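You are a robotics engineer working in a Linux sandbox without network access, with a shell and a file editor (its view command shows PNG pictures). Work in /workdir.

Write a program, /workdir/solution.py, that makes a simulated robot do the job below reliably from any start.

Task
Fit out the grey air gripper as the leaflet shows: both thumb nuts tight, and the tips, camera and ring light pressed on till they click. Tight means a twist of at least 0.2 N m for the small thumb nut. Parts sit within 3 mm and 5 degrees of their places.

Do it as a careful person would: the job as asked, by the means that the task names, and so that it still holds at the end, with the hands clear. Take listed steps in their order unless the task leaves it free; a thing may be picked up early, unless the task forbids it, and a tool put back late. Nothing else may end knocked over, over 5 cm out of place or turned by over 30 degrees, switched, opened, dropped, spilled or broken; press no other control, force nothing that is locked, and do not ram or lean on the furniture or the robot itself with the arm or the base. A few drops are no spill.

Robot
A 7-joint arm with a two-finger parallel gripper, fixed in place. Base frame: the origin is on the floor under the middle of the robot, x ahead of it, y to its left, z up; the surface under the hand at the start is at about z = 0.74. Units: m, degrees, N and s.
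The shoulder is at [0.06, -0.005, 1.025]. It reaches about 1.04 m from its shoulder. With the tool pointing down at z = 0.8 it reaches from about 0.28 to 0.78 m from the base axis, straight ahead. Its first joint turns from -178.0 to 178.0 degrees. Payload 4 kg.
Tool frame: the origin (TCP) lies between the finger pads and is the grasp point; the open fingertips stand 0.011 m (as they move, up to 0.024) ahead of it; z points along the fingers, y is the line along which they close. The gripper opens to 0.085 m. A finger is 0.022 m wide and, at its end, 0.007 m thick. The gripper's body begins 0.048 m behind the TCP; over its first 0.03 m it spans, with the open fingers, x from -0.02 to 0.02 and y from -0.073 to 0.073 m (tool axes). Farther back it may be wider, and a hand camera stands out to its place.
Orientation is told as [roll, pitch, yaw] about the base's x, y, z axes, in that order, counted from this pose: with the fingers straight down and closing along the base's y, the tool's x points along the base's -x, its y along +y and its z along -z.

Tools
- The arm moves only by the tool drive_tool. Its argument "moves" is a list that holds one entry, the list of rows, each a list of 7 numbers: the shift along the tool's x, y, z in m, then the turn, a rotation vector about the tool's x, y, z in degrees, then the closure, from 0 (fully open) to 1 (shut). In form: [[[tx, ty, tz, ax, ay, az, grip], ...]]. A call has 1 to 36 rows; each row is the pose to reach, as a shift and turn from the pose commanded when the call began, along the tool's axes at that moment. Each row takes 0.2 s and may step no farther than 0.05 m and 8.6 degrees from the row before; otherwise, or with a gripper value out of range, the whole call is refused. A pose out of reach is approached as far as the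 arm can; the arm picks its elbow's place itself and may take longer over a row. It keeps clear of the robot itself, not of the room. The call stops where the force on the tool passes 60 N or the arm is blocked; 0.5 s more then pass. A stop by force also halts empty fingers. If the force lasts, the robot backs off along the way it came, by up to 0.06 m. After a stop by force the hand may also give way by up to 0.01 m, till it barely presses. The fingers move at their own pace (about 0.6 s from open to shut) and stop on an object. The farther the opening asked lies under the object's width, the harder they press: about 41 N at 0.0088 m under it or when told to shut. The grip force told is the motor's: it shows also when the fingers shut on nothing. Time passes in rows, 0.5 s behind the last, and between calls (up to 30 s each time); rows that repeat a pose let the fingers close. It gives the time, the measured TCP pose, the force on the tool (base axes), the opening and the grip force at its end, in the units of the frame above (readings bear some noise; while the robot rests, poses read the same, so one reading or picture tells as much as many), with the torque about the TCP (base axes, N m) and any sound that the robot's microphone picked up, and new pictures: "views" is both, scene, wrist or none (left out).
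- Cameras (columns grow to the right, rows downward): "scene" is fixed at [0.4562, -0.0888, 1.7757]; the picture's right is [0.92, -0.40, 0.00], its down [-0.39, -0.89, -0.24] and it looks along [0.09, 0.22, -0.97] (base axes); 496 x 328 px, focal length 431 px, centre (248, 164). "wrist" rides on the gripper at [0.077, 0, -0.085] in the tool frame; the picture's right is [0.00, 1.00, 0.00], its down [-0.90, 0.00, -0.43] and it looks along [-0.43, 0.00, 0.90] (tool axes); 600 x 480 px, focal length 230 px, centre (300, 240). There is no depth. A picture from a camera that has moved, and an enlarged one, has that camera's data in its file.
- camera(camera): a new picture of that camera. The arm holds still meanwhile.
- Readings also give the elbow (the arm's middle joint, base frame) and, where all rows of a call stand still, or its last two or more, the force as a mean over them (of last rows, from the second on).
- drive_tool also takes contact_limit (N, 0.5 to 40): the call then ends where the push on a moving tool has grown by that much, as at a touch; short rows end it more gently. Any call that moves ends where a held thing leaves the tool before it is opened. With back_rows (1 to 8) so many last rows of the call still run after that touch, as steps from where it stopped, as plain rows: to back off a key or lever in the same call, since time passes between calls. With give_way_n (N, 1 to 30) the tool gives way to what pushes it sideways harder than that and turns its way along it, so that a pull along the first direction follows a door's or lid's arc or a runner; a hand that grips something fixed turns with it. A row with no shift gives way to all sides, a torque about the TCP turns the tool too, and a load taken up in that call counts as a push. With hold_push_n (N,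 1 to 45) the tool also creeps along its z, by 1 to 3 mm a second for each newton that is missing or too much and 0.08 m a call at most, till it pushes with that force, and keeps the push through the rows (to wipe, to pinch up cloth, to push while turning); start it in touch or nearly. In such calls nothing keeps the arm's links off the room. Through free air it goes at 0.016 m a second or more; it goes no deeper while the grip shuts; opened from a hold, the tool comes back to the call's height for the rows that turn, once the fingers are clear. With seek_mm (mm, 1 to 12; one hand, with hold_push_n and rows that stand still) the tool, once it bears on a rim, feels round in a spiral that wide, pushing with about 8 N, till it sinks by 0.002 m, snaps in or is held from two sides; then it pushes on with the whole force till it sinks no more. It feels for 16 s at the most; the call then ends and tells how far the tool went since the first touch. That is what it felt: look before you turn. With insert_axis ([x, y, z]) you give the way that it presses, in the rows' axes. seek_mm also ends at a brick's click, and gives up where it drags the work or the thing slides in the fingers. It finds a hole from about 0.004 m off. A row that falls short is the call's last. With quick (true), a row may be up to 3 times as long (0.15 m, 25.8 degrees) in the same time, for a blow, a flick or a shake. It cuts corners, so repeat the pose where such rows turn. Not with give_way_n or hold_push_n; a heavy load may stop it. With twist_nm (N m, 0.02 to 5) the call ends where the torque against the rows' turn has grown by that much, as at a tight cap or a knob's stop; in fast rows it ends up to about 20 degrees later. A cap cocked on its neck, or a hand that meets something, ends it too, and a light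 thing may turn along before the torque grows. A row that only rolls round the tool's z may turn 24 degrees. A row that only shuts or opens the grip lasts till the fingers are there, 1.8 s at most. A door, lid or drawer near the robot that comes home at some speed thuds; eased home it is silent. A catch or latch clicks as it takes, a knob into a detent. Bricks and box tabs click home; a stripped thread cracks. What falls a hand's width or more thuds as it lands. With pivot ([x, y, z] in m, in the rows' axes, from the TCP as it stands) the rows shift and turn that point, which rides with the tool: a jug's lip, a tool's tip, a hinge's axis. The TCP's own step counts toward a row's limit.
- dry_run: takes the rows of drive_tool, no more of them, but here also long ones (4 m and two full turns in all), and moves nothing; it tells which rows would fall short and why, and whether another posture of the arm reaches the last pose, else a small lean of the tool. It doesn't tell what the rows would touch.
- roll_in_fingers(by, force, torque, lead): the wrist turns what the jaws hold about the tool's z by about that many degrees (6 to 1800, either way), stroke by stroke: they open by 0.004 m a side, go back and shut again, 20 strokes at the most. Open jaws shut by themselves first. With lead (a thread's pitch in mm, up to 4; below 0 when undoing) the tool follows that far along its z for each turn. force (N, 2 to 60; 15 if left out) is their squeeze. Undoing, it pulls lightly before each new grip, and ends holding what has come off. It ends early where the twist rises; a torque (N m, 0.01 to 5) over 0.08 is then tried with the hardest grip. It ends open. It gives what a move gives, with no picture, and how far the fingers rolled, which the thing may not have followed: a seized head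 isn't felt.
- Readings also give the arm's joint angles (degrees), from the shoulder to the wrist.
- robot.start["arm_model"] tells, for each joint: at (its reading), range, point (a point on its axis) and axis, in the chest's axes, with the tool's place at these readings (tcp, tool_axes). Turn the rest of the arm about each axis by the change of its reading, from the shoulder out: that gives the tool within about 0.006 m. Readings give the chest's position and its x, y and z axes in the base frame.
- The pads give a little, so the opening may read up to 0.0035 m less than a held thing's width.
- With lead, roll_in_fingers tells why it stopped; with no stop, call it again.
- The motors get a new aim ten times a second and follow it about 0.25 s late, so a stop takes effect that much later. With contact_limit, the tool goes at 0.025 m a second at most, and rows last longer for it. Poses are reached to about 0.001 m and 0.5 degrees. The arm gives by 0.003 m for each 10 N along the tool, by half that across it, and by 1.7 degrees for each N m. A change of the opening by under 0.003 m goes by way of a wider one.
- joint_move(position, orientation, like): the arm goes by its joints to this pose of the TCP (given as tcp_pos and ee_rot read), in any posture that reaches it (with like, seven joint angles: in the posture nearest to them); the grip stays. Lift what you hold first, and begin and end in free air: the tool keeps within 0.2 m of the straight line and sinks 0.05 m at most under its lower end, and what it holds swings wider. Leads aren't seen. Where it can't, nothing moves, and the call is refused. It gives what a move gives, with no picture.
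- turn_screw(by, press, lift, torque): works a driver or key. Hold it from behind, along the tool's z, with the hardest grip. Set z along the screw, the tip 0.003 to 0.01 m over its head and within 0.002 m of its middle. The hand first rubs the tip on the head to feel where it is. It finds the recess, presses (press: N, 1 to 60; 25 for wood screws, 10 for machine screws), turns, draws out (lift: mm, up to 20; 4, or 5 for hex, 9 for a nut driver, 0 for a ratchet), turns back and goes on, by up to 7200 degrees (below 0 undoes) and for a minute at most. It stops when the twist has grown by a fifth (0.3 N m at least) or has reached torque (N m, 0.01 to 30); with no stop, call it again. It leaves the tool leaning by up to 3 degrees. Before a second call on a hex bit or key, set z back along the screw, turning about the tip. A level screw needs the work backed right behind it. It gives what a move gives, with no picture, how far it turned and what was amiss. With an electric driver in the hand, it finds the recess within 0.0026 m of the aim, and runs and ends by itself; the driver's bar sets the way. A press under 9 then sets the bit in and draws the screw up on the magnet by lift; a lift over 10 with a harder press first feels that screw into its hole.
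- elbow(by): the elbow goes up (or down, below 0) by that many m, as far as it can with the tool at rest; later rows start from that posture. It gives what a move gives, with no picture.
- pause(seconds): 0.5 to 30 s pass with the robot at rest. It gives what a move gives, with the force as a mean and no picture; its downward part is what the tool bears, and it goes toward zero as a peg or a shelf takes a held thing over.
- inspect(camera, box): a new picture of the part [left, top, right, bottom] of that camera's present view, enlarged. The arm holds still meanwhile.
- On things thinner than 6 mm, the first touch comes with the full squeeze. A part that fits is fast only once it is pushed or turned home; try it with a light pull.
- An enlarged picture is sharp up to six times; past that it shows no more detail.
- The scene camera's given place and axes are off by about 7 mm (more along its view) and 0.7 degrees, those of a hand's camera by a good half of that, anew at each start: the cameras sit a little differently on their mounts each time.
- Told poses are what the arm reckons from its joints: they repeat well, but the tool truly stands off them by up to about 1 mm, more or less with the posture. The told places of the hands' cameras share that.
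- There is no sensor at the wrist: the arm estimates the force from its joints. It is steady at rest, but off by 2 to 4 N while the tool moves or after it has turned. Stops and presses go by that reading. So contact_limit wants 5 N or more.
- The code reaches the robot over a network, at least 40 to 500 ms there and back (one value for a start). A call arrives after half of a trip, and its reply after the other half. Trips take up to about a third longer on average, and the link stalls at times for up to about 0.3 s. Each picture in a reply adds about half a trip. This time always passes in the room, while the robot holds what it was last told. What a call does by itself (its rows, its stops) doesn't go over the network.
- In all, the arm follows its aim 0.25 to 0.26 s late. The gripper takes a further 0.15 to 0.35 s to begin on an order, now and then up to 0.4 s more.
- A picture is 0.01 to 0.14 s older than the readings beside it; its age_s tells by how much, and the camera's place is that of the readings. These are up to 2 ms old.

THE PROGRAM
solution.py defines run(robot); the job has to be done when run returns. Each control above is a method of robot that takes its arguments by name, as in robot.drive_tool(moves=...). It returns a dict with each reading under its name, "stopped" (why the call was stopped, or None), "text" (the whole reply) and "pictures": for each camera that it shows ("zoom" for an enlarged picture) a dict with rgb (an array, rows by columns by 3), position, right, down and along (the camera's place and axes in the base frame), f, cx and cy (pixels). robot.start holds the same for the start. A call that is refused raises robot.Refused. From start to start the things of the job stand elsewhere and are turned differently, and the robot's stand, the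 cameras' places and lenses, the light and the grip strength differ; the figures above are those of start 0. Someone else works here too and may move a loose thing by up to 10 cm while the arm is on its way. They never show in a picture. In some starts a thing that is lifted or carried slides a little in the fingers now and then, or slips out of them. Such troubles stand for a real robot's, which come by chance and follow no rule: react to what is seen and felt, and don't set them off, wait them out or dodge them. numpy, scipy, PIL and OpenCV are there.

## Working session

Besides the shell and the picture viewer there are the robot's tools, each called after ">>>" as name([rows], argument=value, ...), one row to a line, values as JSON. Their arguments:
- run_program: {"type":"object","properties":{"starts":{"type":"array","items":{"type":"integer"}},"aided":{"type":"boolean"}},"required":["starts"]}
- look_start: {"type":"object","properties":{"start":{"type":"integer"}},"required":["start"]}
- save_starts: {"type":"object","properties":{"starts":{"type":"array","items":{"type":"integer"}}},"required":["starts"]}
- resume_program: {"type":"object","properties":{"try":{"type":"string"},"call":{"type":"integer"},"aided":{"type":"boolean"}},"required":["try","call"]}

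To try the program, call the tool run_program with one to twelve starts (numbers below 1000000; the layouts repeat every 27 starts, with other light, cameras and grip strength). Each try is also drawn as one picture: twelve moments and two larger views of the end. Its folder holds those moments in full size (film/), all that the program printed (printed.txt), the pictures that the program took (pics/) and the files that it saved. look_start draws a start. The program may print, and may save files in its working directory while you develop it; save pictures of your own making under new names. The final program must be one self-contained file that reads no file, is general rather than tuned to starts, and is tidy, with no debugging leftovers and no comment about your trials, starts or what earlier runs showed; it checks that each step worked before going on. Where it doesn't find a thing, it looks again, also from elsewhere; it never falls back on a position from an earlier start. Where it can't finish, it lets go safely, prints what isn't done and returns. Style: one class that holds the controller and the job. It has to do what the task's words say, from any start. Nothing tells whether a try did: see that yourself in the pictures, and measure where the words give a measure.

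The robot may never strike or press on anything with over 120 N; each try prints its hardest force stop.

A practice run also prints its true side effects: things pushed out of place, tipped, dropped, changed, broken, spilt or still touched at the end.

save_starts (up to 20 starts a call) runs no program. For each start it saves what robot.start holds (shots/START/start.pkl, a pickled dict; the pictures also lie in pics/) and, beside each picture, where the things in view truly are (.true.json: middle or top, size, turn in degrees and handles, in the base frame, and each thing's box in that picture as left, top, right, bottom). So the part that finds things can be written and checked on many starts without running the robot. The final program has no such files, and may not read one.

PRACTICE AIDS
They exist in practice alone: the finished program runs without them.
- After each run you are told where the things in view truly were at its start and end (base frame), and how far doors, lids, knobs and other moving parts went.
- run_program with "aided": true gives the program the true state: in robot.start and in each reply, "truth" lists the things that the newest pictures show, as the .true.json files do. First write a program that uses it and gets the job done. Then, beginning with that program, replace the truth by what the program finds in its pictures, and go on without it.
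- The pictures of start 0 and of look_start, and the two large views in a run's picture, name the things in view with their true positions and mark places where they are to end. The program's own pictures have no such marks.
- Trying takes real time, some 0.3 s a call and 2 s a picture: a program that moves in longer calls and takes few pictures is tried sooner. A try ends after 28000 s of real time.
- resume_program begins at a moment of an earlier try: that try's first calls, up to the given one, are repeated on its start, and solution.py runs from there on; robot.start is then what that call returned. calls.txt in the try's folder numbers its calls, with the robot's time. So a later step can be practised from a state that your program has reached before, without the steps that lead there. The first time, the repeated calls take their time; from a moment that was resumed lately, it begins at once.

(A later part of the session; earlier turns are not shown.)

```bash
cd /workdir && wc -l src/*.py && cat src/e_plan.py
```

```text
  158 src/a_geom.py
  162 src/b_models.py
   88 src/c_fit.py
  295 src/d_see.py
  336 src/e_plan.py
  717 src/f_job.py
 1756 total
# ---------------------------------------------------------------------------- planning

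OVER_PARTS = TABLE + 82.0
FINGER_ROOM = 10
HOVER = 18.0
AMPLE = 6.0
RULED_OUT = 100.0


def arm_at(T):
    """The places of the elbow and the wrist, with the elbow up."""
    wrist = T[:3, 3] - WRIST_BEHIND * T[:3, 2]
    span = length(wrist - SHOULDER)
    out = (wrist - SHOULDER) / span
    along = (UPPER_ARM ** 2 - FOREARM ** 2 + span ** 2) / (2 * span)
    up = UP - out * out[2]
    return SHOULDER + along * out + up / length(up) * np.sqrt(max(UPPER_ARM ** 2 - along ** 2, 0)), wrist


def wrist_bend(T):
    """The tool's axes in those of the forearm, which has z along it and x upward."""
    elbow, wrist = arm_at(T)
    z = (wrist - elbow) / length(wrist - elbow)
    y = np.array([wrist[1] - SHOULDER[1], SHOULDER[0] - wrist[0], 0]) / length((wrist - SHOULDER)[:2])
    return np.array([np.cross(y, z), y, z]) @ T[:3, :3]


def roll_of(T):
    """How far the hand is twisted on the forearm."""
    bend = wrist_bend(T)
    return bearing((bend[0, 0] + bend[1, 1], bend[0, 1] - bend[1, 0]))


def with_roll(T, roll):
    return T @ level(0, 0, 0, roll_of(T) - roll)


def within_reach(T):
    """The pose, drawn in level toward the shoulder and with the wrist bent less, as far as need be."""
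    span = T[:3, 3] - WRIST_BEHIND * T[:3, 2] - SHOULDER
    share = np.sqrt(max(WRIST_REACH ** 2 - span[2] ** 2, 1)) / length(span[:2])
    T = pose(span * (1, 1, 0) * min(share - 1, 0)) @ T
    elbow, wrist = arm_at(T)
    cosine = T[:3, 2] @ (wrist - elbow) / FOREARM
    if cosine > np.cos(np.radians(WRIST_BEND + 1)):
        return T
    axis = np.cross(T[:3, 2], wrist - elbow) @ T[:3, :3]
    return within_reach(T @ pose(turn=axis / length(axis) * (np.degrees(np.arccos(cosine)) - WRIST_BEND) / 2))


def beyond(excess):
    """The cost of breaking a limit by that much."""
    return RULED_OUT + 10 * excess if excess > 0 else 0


def strain(T):
    """The cost of the arm's posture: joints near their ends, or a wrist that is straight or bent sideways."""
    up, side, ahead = wrist_bend(T)[:, 2]
    span = length(arm_at(T)[1] - SHOULDER)
    last_joint = abs(roll_of(T) - bearing((max(-up, 0.5), side)))
    return (0.04 * max(last_joint - 110, 0) + 0.15 * max(last_joint - 150, 0) + 0.04 * max(span - 685, 0)
            + 5 * max(0.35 + up, 0) + beyond(span - WRIST_REACH - 0.1) + beyond(270 - span) + beyond(last_joint - 174)
            + beyond(100 * (np.cos(np.radians(WRIST_BEND)) - ahead)) + beyond(100 * (abs(side) - 0.2 - 2.5 * abs(up))))


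def clearance(movers, T, obstacles, enough=AMPLE):
    """The gap between what rides on the tool at T and the obstacles, all (shape, pose); no more than enough."""
    gap = enough
    middles = np.array([apply(P, thing.middle) for thing, P in obstacles])
    for mover, M in movers:
        back = inverse(T @ M)
        for away, (thing, P) in zip(distance(mover, apply(back, middles)), obstacles):
            if away - thing.radius < gap:
                for one, other, S in ((thing, mover, back @ P), (mover, thing, inverse(back @ P))):
                    points = apply(S, one.points)
                    points = points[((points > other.low - enough) & (points < other.high + enough)).all(1)]
                    if len(points):
                        gap = min(gap, distance(other, points).min())
    return gap


def path_clearance(movers, path, obstacles, enough=AMPLE):
    gap = enough
    for T in path:
        gap = clearance(movers, T, obstacles, gap)
        if gap < 1:
            break
    return gap


def squeeze(gap):
    """The cost of passing things with so small a gap."""
    return 20 / max(gap, 1.3) - 20 / AMPLE + beyond(1.3 - gap)


def blindness(T, points, obstacles):
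    """The cost of having these points hidden from the hand's camera."""
    lost = behind(obstacles, apply(T, HAND_EYE), points)
    return 6 * lost.mean() + 20 * (lost.mean() > 0.7)


def line(A, B, step, turn=7.5):
    """The poses after A on the straight way to B."""
    shift, spin = (inverse(A) @ B)[:3, 3], turn_of(inverse(A) @ B)
    count = int(max(length(shift) / step, length(spin) / turn)) + 1
    return [A @ pose(shift * k / count, spin * k / count) for k in range(1, count + 1)]


def climb(T, height, step):
    """The poses after T on the way up to that height, within reach."""
    return [within_reach(P) for P in line(T, raised(T, max(height - T[2, 3], 0)), step)]


def swing(A, B, step):
    """The poses after A on a way to B on which the last joint turns evenly, and so stays off its ends."""
    axis = np.cross(A[:3, 2], B[:3, 2])
    lean = axis / max(length(axis), 1e-9) * angle_between(A[:3, 2], B[:3, 2])
    rolls = roll_of(A), roll_of(B)
    count = int(max(apart(A, B) / step, turn_between(A, B) / 8)) + 1
    while True:
        path = []
        for share in np.linspace(0, 1, count + 1):
            T = pose(turn=lean * share) @ A
            T[:3, 3] = A[:3, 3] + share * (B[:3, 3] - A[:3, 3])
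            path.append(with_roll(within_reach(T), np.interp(share, (0, 1), rolls)))
        worst = max(map(turn_between, path, path[1:]))
        if worst < 8.2 or count > 150:
            return path[1:]
        count = int(count * worst / 8) + 1


def crossing(A, B, movers, obstacles):
    """The lowest height at which the tool gets from over A to over B with room to spare, or None."""
    height = max(T[2, 3] + max(OVER_PARTS - lowest(movers, T), 0) for T in (A, B))
    room = np.clip(apart(A, B) + 2 * turn_between(A, B), 1.2, 18)
    for height in height + np.arange(0, 300, 20):
        start, end = (within_reach(raised(T, height - T[2, 3])) for T in (A, B))
        if all(clearance(movers, T, obstacles, room) >= room for T in swing(start, end, 15)):
            return height
    return None


def cheapest(trials):
    """The result, with its cost, of a trial that is about the cheapest; or None.

    A trial is (cost, steps). Its steps yield further costs and last the result; they run only while it may still win.
    """
    queue = [(cost, number, steps) for number, (cost, steps) in enumerate(trials)]
    heapq.heapify(queue)
    while queue and queue[0][0] < RULED_OUT:
        cost, number, steps = queue[0]
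        for step in steps:
            if isinstance(step, Record):
                step.cost = cost
                return step
            cost += step
            if cost > queue[0][0] + 0.5:
                break
        heapq.heapreplace(queue, (cost, number, steps))
    return None


def way_out(T, movers, obstacles, sidesteps):
    """The best way up from T: one of the sidesteps, then a climb."""
    def steps(sidestep):
        corner = within_reach(pose(sidestep) @ T)
        yield beyond(strain(corner) - RULED_OUT)
        yield 0.5 * squeeze(path_clearance(movers, [corner] + climb(corner, TABLE + 210, 12), obstacles))
        yield from (beyond(least - clearance(movers, P, obstacles)) for P in line(T, corner, 5))
        yield Record(sidestep=corner[:3, 3] - T[:3, 3])

    least = min(clearance(movers, T, obstacles) - 0.4, 2)
    return cheapest((0.03 * length(sidestep), steps(sidestep)) for sidestep in sidesteps)


def hand(opening):
    return [(hand_shape(round(opening)), np.eye(4))]


def hold_at(grip, yaw, tilt, shift, bite):
    """The tool's pose in a part's frame, and its cost. The bite is the share of the grip line that the pads pass."""
    frame = level(*grip.spots.mean(0), yaw) @ POINTING_DOWN @ pose(turn=(0, tilt, 0)) @ pose((shift, 0, 0))
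    across, _, along = apply(inverse(frame), grip.spots).T
    depth = along.min() + bite * (np.ptp(along) + 2)
    borne = grip.span * np.mean(np.clip(np.min([10.5 - np.abs(across), depth - along, along - depth + 36], 0), 0, 1))
    share = min(borne / min(grip.span, 28), 1)
    return Record(pose=frame @ pose((0, 0, depth - tip_ahead(grip.width))), width=grip.width,
                  cost=grip.cost + 7 * (1 - share) ** 2 + 0.2 * abs(shift) + beyond(4 - borne))


@functools.lru_cache(None)
def usual_holds(name):
    return [hold for kind in KINDS if kind.name == name for grip in kind.grips
            for choice in itertools.product(grip.bearings, [-7, 7, *range(-180, 180, 15)], (0, -4, 4, -7.5, 7.5),
                                            (0.3, 0.45, 0.6, 0.72, 0.85, 1))
            if (hold := hold_at(grip, *choice)).cost < RULED_OUT]


def lean_cost(T):
    lean = np.degrees(np.arccos(np.clip(-T[2, 2], -1, 1)))
    return 0.02 * lean + 0.0006 * lean ** 2 + beyond(lean - 66)


def plan_placing(kind, width, hold, places, obstacles, now=None):
    """Which of the places suits a part when the tool has the pose hold in the part's frame; or None."""
    def steps(place, T):
        hover = raised(T, kind.entry + HOVER)
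        yield strain(T) + beyond(strain(hover) - RULED_OUT)
        yield beyond(TABLE + (1.4 if now is None else -3) - lowest(hand(width), T))
        yield 0.5 * squeeze(clearance(hand(width), T, obstacles))
        yield squeeze(path_clearance(hand(width + FINGER_ROOM), [raised(T, by) for by in (0, 12, 30, 55)], obstacles))
        yield 0.1 * blindness(hover, apply(place.pose, [UP * (kind.entry + 1)]), obstacles)
        yield Record(place=place, tool=T, hover=hover)

    def first_cost(T):
        return lean_cost(T) + (0 if now is None else 0.008 * turn_between(now, T) + 0.001 * apart(now, T))

    return cheapest((first_cost(place.pose @ hold), steps(place, place.pose @ hold)) for place in places)


def usual_grasps(part, worst):
    """(hold, opening, tool pose) for those of the usual holds that shut level and cost less than worst."""
    for hold, spin in itertools.product(usual_holds(part.kind.name), part.kind.spins):
        T = part.pose @ spin @ hold.pose
        if abs(T[2, 1]) < 0.1 and T[2, 2] < -0.4 and hold.cost + lean_cost(T) < worst:
            yield hold, hold.width + FINGER_ROOM, T


def cramped_grasps(part, obstacles):
    """(hold, opening, tool pose) that are bred for the room round this part; the hand may also lean sideways."""
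    def grasp(x, grip, yaw):
        hold = hold_at(grip, yaw + x[0], *x[1:4])
        pads = pose((0, 0, tip_ahead(grip.width)))
        return hold, grip.width + 7, part.pose @ hold.pose @ pads @ pose(turn=(x[4], 0, 0)) @ inverse(pads)

    def cost(*choice):
        hold, opening, T = grasp(*choice)
        gap = min(clearance(hand(opening), P, obstacles) for P in (T, within_reach(T @ pose((0, 0, -25)))))
        return (hold.cost + lean_cost(T) + strain(T) + squeeze(gap) + 20 * abs(T[2, 1])
                + beyond(TABLE + 1.6 - lowest(hand(opening) + hand(hold.width), T)))

    tilts = (-65, 65) if part.pose[2, 2] > 0.9 else (-180, 180)
    for grip in part.kind.grips:
        anyhow = part.kind.spin == ANY_SPIN or len(grip.bearings) > 2
        for yaw in range(0, 360, 90) if anyhow or part.kind.spin == 90 else grip.bearings:
            bounds = [(-45, 45) if anyhow else (-4, 4), tilts, (-8, 8), (0.2, 1), (-8, 8)]
            bred = differential_evolution(cost, bounds, (grip, yaw), maxiter=25, popsize=6, polish=False, seed=0,
                                          x0=(0, 0, 0, 0.5, 0))
            yield from (grasp(x, grip, yaw) for x in bred.population)


def plan_picking(part, grasps, places, obstacles, now):
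    """The best of the grasps by which a part can leave the table and go to one of the places; or None."""
    kind, placings = part.kind, {}
    top = apply(part.pose, kind.bulk.corners)[:, 2].max()
    sideways = [apply(level(0, 0, 3, yaw), (by, 0, 0)) for yaw in range(0, 360, 30) for by in (10, 25, 50)]

    def steps(hold, opening, T):
        opened, shut = hand(opening), hand(hold.width)
        yield strain(T)
        yield beyond(TABLE + 1.4 - lowest(shut, T))
        room = clearance(opened, T, obstacles)
        yield squeeze(room)
        yield beyond(-0.3 - clearance(shut, hold.pose, [(kind.bulk, np.eye(4))], 1))
        key = hold.pose.tobytes()
        if key not in placings:
            placings[key] = plan_placing(kind, hold.width, hold.pose, places, obstacles)
        yield placings[key].cost if placings[key] else RULED_OUT
        backs = [-T[:3, 2], *(side * np.cross(T[:3, 1], UP) for side in (1, -1))]
        coming = way_out(T, opened, obstacles, [3 * UP] + [3 * UP + back * by for back in backs for by in (15, 30, 50)])
        yield coming.cost if coming else RULED_OUT
        corner = pose(coming.sidestep) @ T
        hover = within_reach(raised(corner, max(max(OVER_PARTS, top + 12) - lowest(opened, corner), 0)))
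        yield blindness(hover, apply(part.pose, kind.bulk.points[::4]), obstacles)
        leaving = way_out(T, shut + [(kind.bulk, inverse(hold.pose))], obstacles,
                          [3 * UP, 25 * UP, coming.sidestep] + sideways)
        yield leaving.cost if leaving else RULED_OUT
        yield Record(tool=T, hold=hold, opening=opening, hover=hover, way_in=coming.sidestep,
                     way_out=leaving.sidestep, room=room, places=places)

    return cheapest((hold.cost + lean_cost(T) + 20 * abs(T[2, 1]) + 0.006 * turn_between(now, T),
                     steps(hold, opening, T)) for hold, opening, T in grasps)


def roomy_spot(near, obstacles):
    """A spot on the table in easy reach, with room all round it; the first obstacle is the body."""
    def cost(spot):
        room = min(distance(thing, apply(inverse(P), [spot + 40 * UP]))[0] for thing, P in obstacles)
        return max(110 - room, 0) + 0.1 * length(spot - near)

    spots = apply(obstacles[0][1], [(x, y, 0) for x in range(-280, 281, 40) for y in range(-240, 1, 40)])
    return min((spot for spot in spots if 400 < length((spot - SHOULDER)[:2]) < 640), key=cost)


def table_places(kind, spot, rests):
    return [Record(pose=level(*spot[:2], 0, bearing(spot - SHOULDER) + yaw) @ rest @ level(0, 0, 0, spin), seat=None)
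            for rest in rests for spin in range(0, 360, max(kind.spin, 180)) for yaw in range(0, 360, 30)]


def stopovers(part, obstacles):
    """Lists of places on the table that bring the part nearer to standing upright and free, the best list first.

    A part that lies across the arm's reach, with its top away from the body, is the easiest to stand up.
    """
    kind, spot = part.kind, roomy_spot(part.pose[:3, 3], obstacles)
    yield table_places(kind, spot, [kind.rests[int(part.pose[2, 2] < -0.9)]])
    if part.pose[2, 2] < 0.9:
        places = table_places(kind, spot, [max(kind.rests, key=lambda rest: rest[2, :3] @ part.pose[2, :3])])
        across = np.cross(UP, spot - SHOULDER) / length((spot - SHOULDER)[:2])
        across *= np.sign(across @ (spot - obstacles[0][1][:3, 3]))
        best = max(place.pose[:3, 2] @ across for place in places)
        if part.pose[:3, 2] @ across < best - 0.1 or length((part.pose[:3, 3] - spot)[:2]) > 20:
            yield [place for place in places if place.pose[:3, 2] @ across > best - 0.01]


def plan_transfer(part, places, obstacles, now):
    """How to take a part straight to one of the places, or else to a free spot for a better hold; or None."""
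    plan = plan_picking(part, usual_grasps(part, 3.6), places, obstacles, now) if places else None
    for bred in (False, True):
        if plan is None or plan.cost > (11 if bred else 6):
            grasps = list(cramped_grasps(part, obstacles) if bred else usual_grasps(part, RULED_OUT))
            others = (plan_picking(part, grasps, stopover, obstacles, now) for stopover in stopovers(part, obstacles))
            other = next(filter(None, others), None)
            if other and (plan is None or other.cost + 3 * (plan.places is places) < plan.cost):
                plan = other
    return plan


def pose_change(kind, old, new):
    """The least motion that takes a part from the old pose to one that looks like the new."""
    yaw = bearing((inverse(new) @ old)[:, 0])
    if kind.spin != ANY_SPIN:
        yaw -= wrap(yaw, kind.spin)
    return new @ level(0, 0, 0, yaw) @ inverse(old)
```

```bash
cd /workdir && sed -n 1,420p src/f_job.py
```

```text
# ---------------------------------------------------------------------------- the job

SURVEY_HEIGHT = TABLE + 330
STROKE = 112.0
TIGHT, NUT_TORQUE = 0.2, 0.35
NUT_RADIUS = 12.8
TIME_ALLOWED = 2400.0
SETBACKS_ALLOWED, SETBACKS_IN_A_ROW = 20, 7
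LOOKOUTS = [(0, -100, 120), (0, 60, 40), (0, 60, -40), (0, -100, -120), (-280, 0, -90), (-250, -250, -60),
            (0, -300, 0), (250, -250, 60), (280, 0, 90)]
NUDGES = [(0, 0), (0, 0), (1.3, 0), (-1.3, 0), (0, 1.2), (0, -1.2), (2.6, 0), (-2.6, 0)]


def viewpoint(spot, height, roll, aside=0.0):
    """A pose of the tool at that height from which its camera sees the spot, clear of the fingers."""
    T = with_roll(level(*spot[:2], height) @ POINTING_DOWN, roll)
    return within_reach(T @ pose((0.2 * (height - HAND_EYE[2] - spot[2]) - HAND_EYE[0], aside, 0)))


def middle_of(part):
    return apply(part.pose, part.kind.bulk.middle)


def offset(part, other):
    """How far the middles of two parts are apart."""
    return length(middle_of(part) - middle_of(other))


class Fitter:
    """Controls the arm and fits out the gripper. A step that fails raises RuntimeError and is tried anew."""

    def __init__(self, robot):
        self.robot = robot
        self.catches = 0
        self.read(robot.start)
        self.aim, self.opening = self.tool, FULL_OPENING
        self.mount = inverse(self.tool) @ told_camera(robot.start["pictures"]["wrist"])
        self.first_view = self.wrist_view(robot.start["pictures"]["wrist"])
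        self.table = table_colour(self.first_view)
        self.body = self.leaflet = self.held = None
        self.loose, self.seats = [], leaflet_seats()
        self.surveyed = self.finished = False
        self.free_force = self.force

    # ------------------------------------------------------------------ moving

    def read(self, reply):
        """Notes the readings, and counts the catches that hold: each snaps as it takes and pops as it lets go."""
        self.reply = reply
        turn = Rotation.from_euler("xyz", reply["ee_rot"], degrees=True).as_rotvec(degrees=True)
        self.tool = pose(1000 * np.array(reply["tcp_pos"]), turn) @ POINTING_DOWN
        self.width, self.force = 1000 * reply["grip_width"], np.array(reply["force"])
        heard = str(reply.get("heard"))
        self.catches += heard.count("snap") + heard.count("click") - heard.count("pop")

    def drive(self, path, openings=None, touching=False, **options):
        """Runs the poses as rows and tells whether they were cut short.

        Rows count from the commanded pose. In free air that is where the tool is; in touch it has to be reckoned.
        """
        rows = list(zip(path, openings or itertools.repeat(self.opening)))
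        while rows:
            batch = list(itertools.takewhile(lambda row: turn_between(self.aim, row[0]) < 165, rows[:36]))
            rows, back = rows[len(batch):], inverse(self.aim)
            moves = [np.r_[(back @ T)[:3, 3] / 1000, turn_of(back @ T), 1 - opening / FULL_OPENING].tolist()
                     for T, opening in batch]
            self.read(self.robot.drive_tool(moves=[moves], **options))
            self.aim, self.opening = batch[-1]
            stopped = self.reply["stopped"]
            if not touching or "now the measured one" in str(stopped):
                self.aim = self.tool
            elif stopped:
                self.aim = raised(self.aim, self.tool[2, 3] - self.aim[2, 3])
            if self.held and not self.grips(self.held.width):
                self.note_slip()
            if stopped:
                return True
        return False

    def note_slip(self):
        """The held part has slipped: once the fingers rest, it is either gone or hangs by its thin end."""
        kind, T = self.held.kind, self.tool @ self.held.pose
        self.held = None
        self.drive([self.aim] * 3, touching=True)
        if self.width > 3:
            sag = apply(T, kind.bulk.corners)[:, 2].max() - lowest(hand(self.width), self.tool)
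            self.held = Record(kind=kind, width=self.width, pose=inverse(self.tool) @ raised(T, -sag))
        raise RuntimeError(f"the {kind.name} slipped")

    def follow(self, path, **options):
        """Runs a path through free air to its end."""
        if self.drive(path + path[-1:], **options):
            raise RuntimeError(f"the arm was stopped: {self.reply['stopped']}")
        if apart(self.tool, path[-1]) > 4 or turn_between(self.tool, path[-1]) > 3:
            raise RuntimeError("the arm fell short of a pose")

    def move(self, T, step=10.0, **options):
        self.follow(line(self.aim, T, step), **options)

    def set_fingers(self, opening):
        self.drive([self.aim], [opening], touching=True)

    def grips(self, width):
        return -4 < self.width - width < 2

    def riders(self):
        """What moves with the tool, as (shape, pose in the tool's frame)."""
        return hand(self.width) + ([(self.held.kind.bulk, self.held.pose)] if self.held else [])

    def travel(self, T):
        """Goes up, across and down to T, the slower the less room there is."""
        if length(1000 * np.array(self.reply["elbow"]) - arm_at(self.tool)[0]) > 150:
            before = self.tool, self.reply  #DEV
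            self.read(self.robot.elbow(by=0.3))
            log("elbow", before[1]["joint angles"], self.reply["joint angles"], apart(self.tool, before[0]), self.reply["time"] - before[1]["time"], length(1000 * np.array(self.reply["elbow"]) - arm_at(self.tool)[0]))  #DEV
            self.aim = self.tool
        riders, obstacles = self.riders(), self.obstacles()
        height = crossing(self.aim, T, riders, obstacles)
        if height is None:
            raise RuntimeError("there is no free way")

        def leg(end):
            room = path_clearance(riders, climb(end, height, 15), obstacles, 12)
            return climb(end, height, np.clip(3 * room, 10, 35)) if height > end[2, 3] + 1 else [end]

        up, down = leg(self.aim), leg(T)
        self.follow(up + up[-1:] * (len(up) > 1) + swing(up[-1], down[-1], 35 if self.held else 45))
        if apart(down[-1], T) > 1:
            self.follow(down[-2::-1] + [T])

    def unwind(self, T):
        """Goes to T by the joints, into the plain posture with the elbow up."""
        like = [bearing(arm_at(T)[1] - SHOULDER), 45, 0, 70, 0, 65, roll_of(T)]
        angles = Rotation.from_matrix((T @ POINTING_DOWN)[:3, :3]).as_euler("xyz", degrees=True)
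        self.read(self.robot.joint_move(position=(T[:3, 3] / 1000).tolist(), orientation=angles.tolist(),
                                        like=np.array(like).tolist()))
        self.aim = self.tool

    # ------------------------------------------------------------------ looking

    def wrist_view(self, picture):
        return make_view(picture, self.tool @ self.mount, [(hand_shape(round(self.width), False), inverse(self.mount))])

    def look(self):
        return self.wrist_view(self.robot.camera(camera="wrist")["pictures"]["wrist"])

    def look_closely(self, things, margin=8.0):
        """An enlarged picture of these (shape, pose)."""
        points = apply(inverse(self.tool @ self.mount), np.vstack([apply(T, thing.corners) for thing, T in things]))
        pixels, whole = project(self.first_view, points), np.array(self.first_view.rgb.shape[1::-1])
        needed = np.ptp(pixels, axis=0) + 2 * margin * self.first_view.f / points[:, 2].mean()
        size = np.round(whole * np.clip(np.ceil(120 * (needed / whole).max()), 20, 120) / 120)
        corner = np.round(np.clip((pixels.min(0) + pixels.max(0) - size) / 2, 0, whole - size))
        reply = self.robot.inspect(camera="wrist", box=np.r_[corner, corner + size].astype(int).tolist())
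        return self.wrist_view(reply["pictures"]["zoom"])

    def fixed_things(self, but=None):
        things = [(BODY_BULK, self.body), (LEAFLET_BULK, self.leaflet)]
        things += [(seat.kind.bulk, seat.pose) for seat in self.seats if seat is not but]
        return [(thing, T) for thing, T in things if T is not None]

    def obstacles(self, but=None):
        return self.fixed_things(but) + [(part.kind.bulk, part.pose) for part in self.loose if part is not but]

    def find_body(self):
        """Finds the gripper's body and the leaflet roughly, from high up; gives the last wide picture."""
        picture = self.robot.start["pictures"]["scene"]
        camera = told_camera(picture)
        scene = make_view(picture, camera, [(hand_shape(round(self.width)), inverse(camera) @ self.tool)])
        views = [scene, self.first_view]
        look_for = functools.partial(find_large_thing, colour=is_grey, thing=BODY_BULK, surround=BODY_SURROUND,
                                     heights=(0, 52, 80), widest=170)
        spots = [look_for(views, around=(400, 0), radius=950, yaws=range(0, 360, 10))[:3, 3]]
        spots += [apply(level(*SHOULDER[:2], TABLE, yaw), (560, 0, 0)) for yaw in (0, 25, 50, 75, -25, -50, -75)]
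        roll = 125 * np.sign(self.reply["joint angles"][-1] or 1)
        for spot in spots:
            self.unwind(viewpoint(spot, SURVEY_HEIGHT, roll))
            views.append(self.look())
            guess = look_for(views[-1:], around=spot, radius=330, yaws=range(0, 360, 6))
            guesses = [guess @ level(0, y, 0, yaw) for yaw in (0, 180) for y in (-20, -7, 7)]
            self.body, share = settle([self.look_closely([(BODY_BULK, guess)], 30)], BODY, guesses,
                                      (10, 10, 0, 0, 0, 5), (16, 12, 8, 5, 3, 3))
            log("body", self.body[:2, 3], bearing(self.body[:, 0]), share)  #DEV
            if share > 0.4:
                self.leaflet, share = find_leaflet(views, self.body)
                log("leaflet", self.leaflet[:2, 3], bearing(self.leaflet[:, 0]), share)  #DEV
                return views[-1]
        raise RuntimeError("the gripper's body was not found")

    def survey(self):
        """Goes round the body to measure it and the camera's mount, and to find the parts."""
        wide, close = [self.first_view, self.find_body()], []
        side = np.sign(roll_of(self.tool))
        for roll, height in ((125, 210), (45, 300), (-45, 210), (-125, 300)):
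            T = viewpoint(self.body[:3, 3], TABLE + height, side * roll)
            self.travel(within_reach(T @ pose((20, -50 * np.sign(side * roll), 0))))
            wide.append(self.look())
            close.append(self.look_closely([(BODY_BULK, self.body)], 15))
        mount, self.body, shares = calibrate(close, self.mount, self.body)
        log("calib", self.body[:2, 3], bearing(self.body[:, 0]), mount[:3, 3] - HAND_EYE, turn_of(inverse(NOMINAL_MOUNT) @ mount), shares)  #DEV
        if shares.min() < 0.5:
            raise RuntimeError("the gripper's body could not be measured")
        for view in wide:
            view.camera = view.camera @ inverse(self.mount) @ mount
            view.screens = [(screen, inverse(mount)) for screen, _ in view.screens]
        self.mount, self.table = mount, np.median([table_colour(view) for view in wide], axis=0)
        self.leaflet, share = find_leaflet(wide, self.body)
        log("leaflet", self.leaflet[:2, 3], bearing(self.leaflet[:, 0]), share)  #DEV
        for view in wide:
            self.note_parts(view)
        self.surveyed = True
        for part in self.loose: log(" ", part.kind.name, part.pose[:3, 3], turn_of(part.pose), part.dev)  #DEV

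    def note_parts(self, view):
        """Brings the list of loose parts up to date from a wide picture.

        A sighting isn't sure if it is faint, or in line with the assembly, since the part may then lie on that.
        """
        sightings = [(part.score, part) for part in self.loose
                     if part.stray or not is_missing(view, self.table, part, self.obstacles(part))]
        strays = [(part.kind.bulk, part.pose) for part in self.loose if part.stray]
        for part in spot_parts(view, self.table, self.body, self.fixed_things() + strays):
            part.score -= 0.0005 * apart(view.camera, part.pose)
            in_line = behind(self.fixed_things(), view.camera[:3, 3], [middle_of(part)], 12).any()
            part.sure = part.score > 0.38 and not in_line
            sightings.append((part.score + 0.1, part))
        self.loose = []
        for _, part in sorted(sightings, key=first, reverse=True):
            kind, alike = part.kind, self.known(part.kind)
            twin = next((other for other in alike if offset(other, part) < 0.5 * kind.bulk.radius + 5), None)
            is_spare = len(alike) >= len(self.free_seats(kind))
            overlaps = clearance([(kind.bulk, np.eye(4))], part.pose, self.obstacles()) < -3
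            if twin:
                twin.sure = twin.sure or part.sure
            elif part.score > 0.55 or not (is_spare or overlaps):
                self.loose.append(part)

    def look_from(self, spot, height, roll, aside=0.0):
        """A wide picture of the spot, from that height or as much higher as the hand needs."""
        poses = (viewpoint(spot, z, roll, aside) for z in itertools.count(height, 20))
        self.travel(next(T for T in poses if clearance(hand(FULL_OPENING), T, self.obstacles(), 25) >= 25))
        if self.opening < FULL_OPENING:
            self.set_fingers(FULL_OPENING)
        return self.look()

    def known(self, kind):
        """The loose parts of this kind, the best to take first."""
        return sorted((part for part in self.loose if part.kind is kind),
                      key=lambda part: (not part.stray, part.score < 0.3, apart(part.pose, self.body)))

    def forget(self, kind):
        self.loose = [part for part in self.loose if part.kind is not kind]

    def search(self, kind):
        """Looks from more and more places till each part of this kind is clearly seen, wherever it lies."""
        spots = [(np.r_[self.tool[:2, 3], TABLE], np.clip(roll_of(self.tool), -120, 120))]
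        spots += [(apply(self.body, (x, y, 0)), roll) for x, y, roll in LOOKOUTS]
        spots += [(apply(level(*SHOULDER[:2], TABLE, bearing(self.body[:3, 3] - SHOULDER) + yaw), (700, 0, 0)), 0)
                  for yaw in (40, 75, 0, -40, -75)]
        views, examined = [], []
        for spot, roll in spots:
            if sum(part.sure for part in self.known(kind)) >= len(self.free_seats(kind)):
                return
            views.append(self.look_from(spot, TABLE + 280, roll))
            self.note_parts(views[-1])
            if kind is RING:
                points = [self.seat_pose(seat)[:3, 3] + 10 * UP for seat in self.free_seats(kind) if len(views) > 4]
            else:
                alike = [seat for seat in self.seats if seat.kind is kind and seat.pose is not None]
                alike += [part for part in self.known(kind) if part.sure]
                points = stray_points(views, self.table, kind, [(kind.bulk, part.pose) for part in alike]
                                      + [(LEAFLET_FACE, self.leaflet), (AIR_FITTINGS, self.body)])
            points = [point for point in points if all(length(point - other) > 25 for other in examined)]
            if points and len(examined) < 4:
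                examined.append(points[0])
                self.examine(kind, points[0])

    def examine(self, kind, point):
        """Looks from all sides for a part that lies anyhow about this point, and notes it if it is there."""
        wide, close = [], []
        for roll, aside in ((45, -110), (45, 110), (0, 0), (-45, 110), (-45, -110)):
            wide.append(self.look_from(point, max(point[2] + 100, TABLE + 130), roll, aside))
            close.append(self.look_closely([(kind.bulk, pose(point - kind.bulk.middle))], 0.7 * kind.bulk.radius + 4))
        self.loose = [part for part in self.loose if part.kind is not kind or part.sure]
        seat = min(self.free_seats(kind), key=lambda seat: length(self.seat_pose(seat)[:3, 3] - point))
        home, others = self.seat_pose(seat), self.obstacles()
        guesses = stray_poses(wide, self.table, kind, point, others)
        guesses += [raised(home, by) for by in (0, 5, 10, 15) if length(home[:3, 3] - point) < 40]
        T, share = settle(close, kind.shape, guesses, (3, 3, 3, 12, 12, 12), (5, 4, 3, 2, 1.5, 1, 0.7), others)
        log("  stray", apply(inverse(self.body), point), apply(inverse(self.body) @ T, kind.bulk.middle), angle_between(T[:3, 2], UP), share)  #DEV
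        if share < 0.6:
            return
        if apart(T, home) < 2 and turn_between(pose_change(kind, home, T), np.eye(4)) < 4:
            seat.pose = home
        else:
            self.loose.append(Record(kind=kind, pose=T, score=2.0, sure=True, stray=True))

    def measure_part(self, old):
        """Looks closely at a loose part from where the hand is; gives it anew, or None if it isn't there."""
        kind = old.kind
        self.loose = [part for part in self.loose if part is not old]
        if old.stray:
            old.pose, share = refine([self.look_closely([(kind.bulk, old.pose)])], kind.shape, old.pose,
                                     (1, 1, 0.3, 0, 0, 0), (2, 1.5, 1, 0.7), self.obstacles())
            log("  stray again", share)  #DEV
            if share < 0.5:
                return None
            self.loose.append(old)
            return old
        self.note_parts(self.look())
        part = min((part for part in self.loose if part.kind is kind and offset(part, old) < 25),
                   key=lambda part: offset(part, old), default=old)
        view = self.look_closely([(kind.bulk, part.pose), (kind.bulk, old.pose)])
        fit = functools.partial(settle, [view], kind.shape, others=self.obstacles(part))
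        T, share = fit([part.pose], (2, 2, 0, 0, 0, 4), (2.5, 1.5, 1, 0.7))
        log("  part", T[:3, 3], turn_of(T), share, part is old or part.dev)  #DEV
        if share < 0.93:
            rival, rival_share = fit([old.pose] + part.rivals, (3, 3, 0, 0, 0, 10), (4, 3, 2, 1.5, 1, 0.7))
            log("  rival", rival[:3, 3], turn_of(rival), rival_share)  #DEV
            if rival_share > share + 0.02:
                T, share = rival, rival_share
        if part is old:
            if share < 0.65:
                return None
            self.loose.append(old)
        part.pose = T
        return part

    def measure_held(self, view):
        """Finds how the part sits in the fingers, whose pads let it slide and swivel but keep it square."""
        kind, expected = self.held.kind, self.tool @ self.held.pose
        pads = self.tool @ pose((0, 0, tip_ahead(self.width) - 6))
        fit = functools.partial(settle, [view], kind.shape, frame=pads)
        T, share = fit([expected], (1, 1, 0.4, 0, 2, 0), (2.5, 1.5, 1, 0.7, 0.5))
        log("  held", (inverse(self.tool) @ T)[:3, 3] - self.held.pose[:3, 3], turn_of(inverse(self.tool) @ T @ inverse(self.held.pose)), share)  #DEV
        if share < 0.6:
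            guesses = [raised(pads @ pose((x, 0, 0), (0, tilt, 0)) @ inverse(pads) @ expected, z)
                       for x in (-4, 0, 4) for z in (3, -2, -7) for tilt in (-15, 0, 15)]
            T, share = fit(guesses + [expected], (2, 1, 2, 0.5, 8, 0), (4, 3, 2, 1, 0.7, 0.5))
            log("  held again", (inverse(self.tool) @ T)[:3, 3] - self.held.pose[:3, 3], turn_of(inverse(self.tool) @ T @ inverse(self.held.pose)), share)  #DEV
        if share < 0.45:
            raise RuntimeError(f"the {kind.name} can't be made out in the fingers")
        self.held.pose = inverse(self.tool) @ T

    def measure_seat(self, view, seat):
        """Where the seat is as seen from here, by the edges of what it is on."""
        held = [(self.held.kind.bulk, self.tool @ self.held.pose)] if self.held else []
        if seat.host:
            thing, T, others = seat.host.kind.shape, seat.host.pose, self.obstacles(seat.host)
        else:
            thing, T, others = BODY, self.body, self.obstacles()[1:]
        seen, share = refine([view], thing, T, (0.7, 0.7, 0.2, 0, 0, 0.5), (2, 1.2, 0.8, 0.6), others + held,
                             pose((T @ seat.local)[:3, 3]))
        log("  seat", (seen @ seat.local - T @ seat.local)[:3, 3], turn_of(seen @ inverse(T))[2], share)  #DEV
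        return (seen if share > 0.5 else T) @ seat.local

    def check_seated(self, seat, expected):
        """Looks for a part on its seat, and notes its pose there."""
        view = self.look_closely([(seat.kind.bulk, expected)])
        if seat.kind is NUT:
            guesses, play = [raised(expected, by) for by in (0, 2.5, -2.5)], (0.3, 0.3, 3, 0, 0, 0)
        else:
            guesses, play = [expected], (0.6, 0.6, 0, 0, 0, 1.5 * (seat.kind.spin != ANY_SPIN))
        T, share = settle([view], seat.kind.shape, guesses, play, (2, 1.2, 0.8, 0.6), self.obstacles(seat))
        log("  seated", (T - expected)[:3, 3], turn_of(T @ inverse(expected))[2], share)  #DEV
        seat.pose = T if share > 0.5 else None
        if seat.pose is None:
            raise RuntimeError(f"the {seat.kind.name} is not on its seat")

    def check_all(self):
        """Measures every fitted part from two sides. What is off its place, or may have popped, is due again."""
        views = []
        for x in (-110, 110):
            self.travel(viewpoint(apply(self.body, (x, -80, 0)), TABLE + 250, 0))
            view = self.look_closely([(seat.kind.bulk, seat.pose) for seat in self.seats])
            seen, share = refine([view], BODY, self.body, (1, 1, 1, 0, 0, 0.5), (2, 1.5, 1), self.obstacles()[1:])
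            log("final body", (seen - self.body)[:3, 3], share)  #DEV
            view.camera = self.body @ inverse(seen) @ view.camera
            views.append(view)
        pressed = [seat for seat in self.seats if seat.kind.snaps]
        doubtful = pressed * (self.catches < len(pressed))
        for seat in self.seats:
            home = self.body @ (seat.host.local if seat.host else np.eye(4)) @ seat.local
            home = raised(home, -THREAD_LENGTH * (seat.kind is NUT))
            play = (1.5, 1.5, 3, 0, 0, 0) if seat.kind.spin == ANY_SPIN else (1.5, 1.5, 0, 0, 0, 3)
            T, share = refine(views, seat.kind.shape, home, play, (3, 2, 1.5, 1), self.obstacles(seat))
            log("final", seat.kind.name, (T - home)[:3, 3], turn_between(T, home), share)  #DEV
            if share < 0.35 or apart(T, home) > 3 or turn_between(T, home) > 5:
                doubtful.append(seat)
        for seat in doubtful:
            next((guest for guest in self.seats if guest.host is seat), seat).fast = False
        self.catches, self.finished = len(pressed), not doubtful
        if doubtful:
            raise RuntimeError(f"the {doubtful[0].kind.name} may not be home")

    # ------------------------------------------------------------------ handling parts

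    def seat_pose(self, seat):
        return (seat.host.pose if seat.host else self.body) @ seat.local

    def free_seats(self, kind):
        return [seat for seat in self.seats if seat.kind is kind and seat.pose is None]

    def choose(self, kind):
        """A part to take next and the plan for it: one of this kind, or else a neighbour that is in its way."""
        parts = self.known(kind)
        places = [Record(seat=seat, spin=spin, pose=self.seat_pose(seat) @ spin)
                  for seat in self.free_seats(kind) for spin in kind.spins]
        for part in parts + [other for other in self.loose if other.kind is not kind and offset(other, parts[0]) < 90]:
            plan = plan_transfer(part, places * (part.kind is kind), self.obstacles(part), self.tool)
            if plan:
                return part, plan
        self.forget(kind)
        raise RuntimeError(f"the hand can't get at the {kind.name}")

    def close_in(self, kind):
        """Hovers over the next part to take; gives it with the plan, or None if it isn't as the plan needs it."""
        planned, plan = self.choose(kind)
        log("pick", planned.kind.name, planned.pose[:3, 3], "cost", plan.cost, "w", plan.hold.width, "lean", angle_between(plan.tool[:3, 2], -UP), "roll", roll_of(plan.tool), "room", plan.room, plan.way_in, plan.way_out, "direct" if plan.places[0].seat else "REGRASP")  #DEV
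        if self.opening > plan.opening:
```

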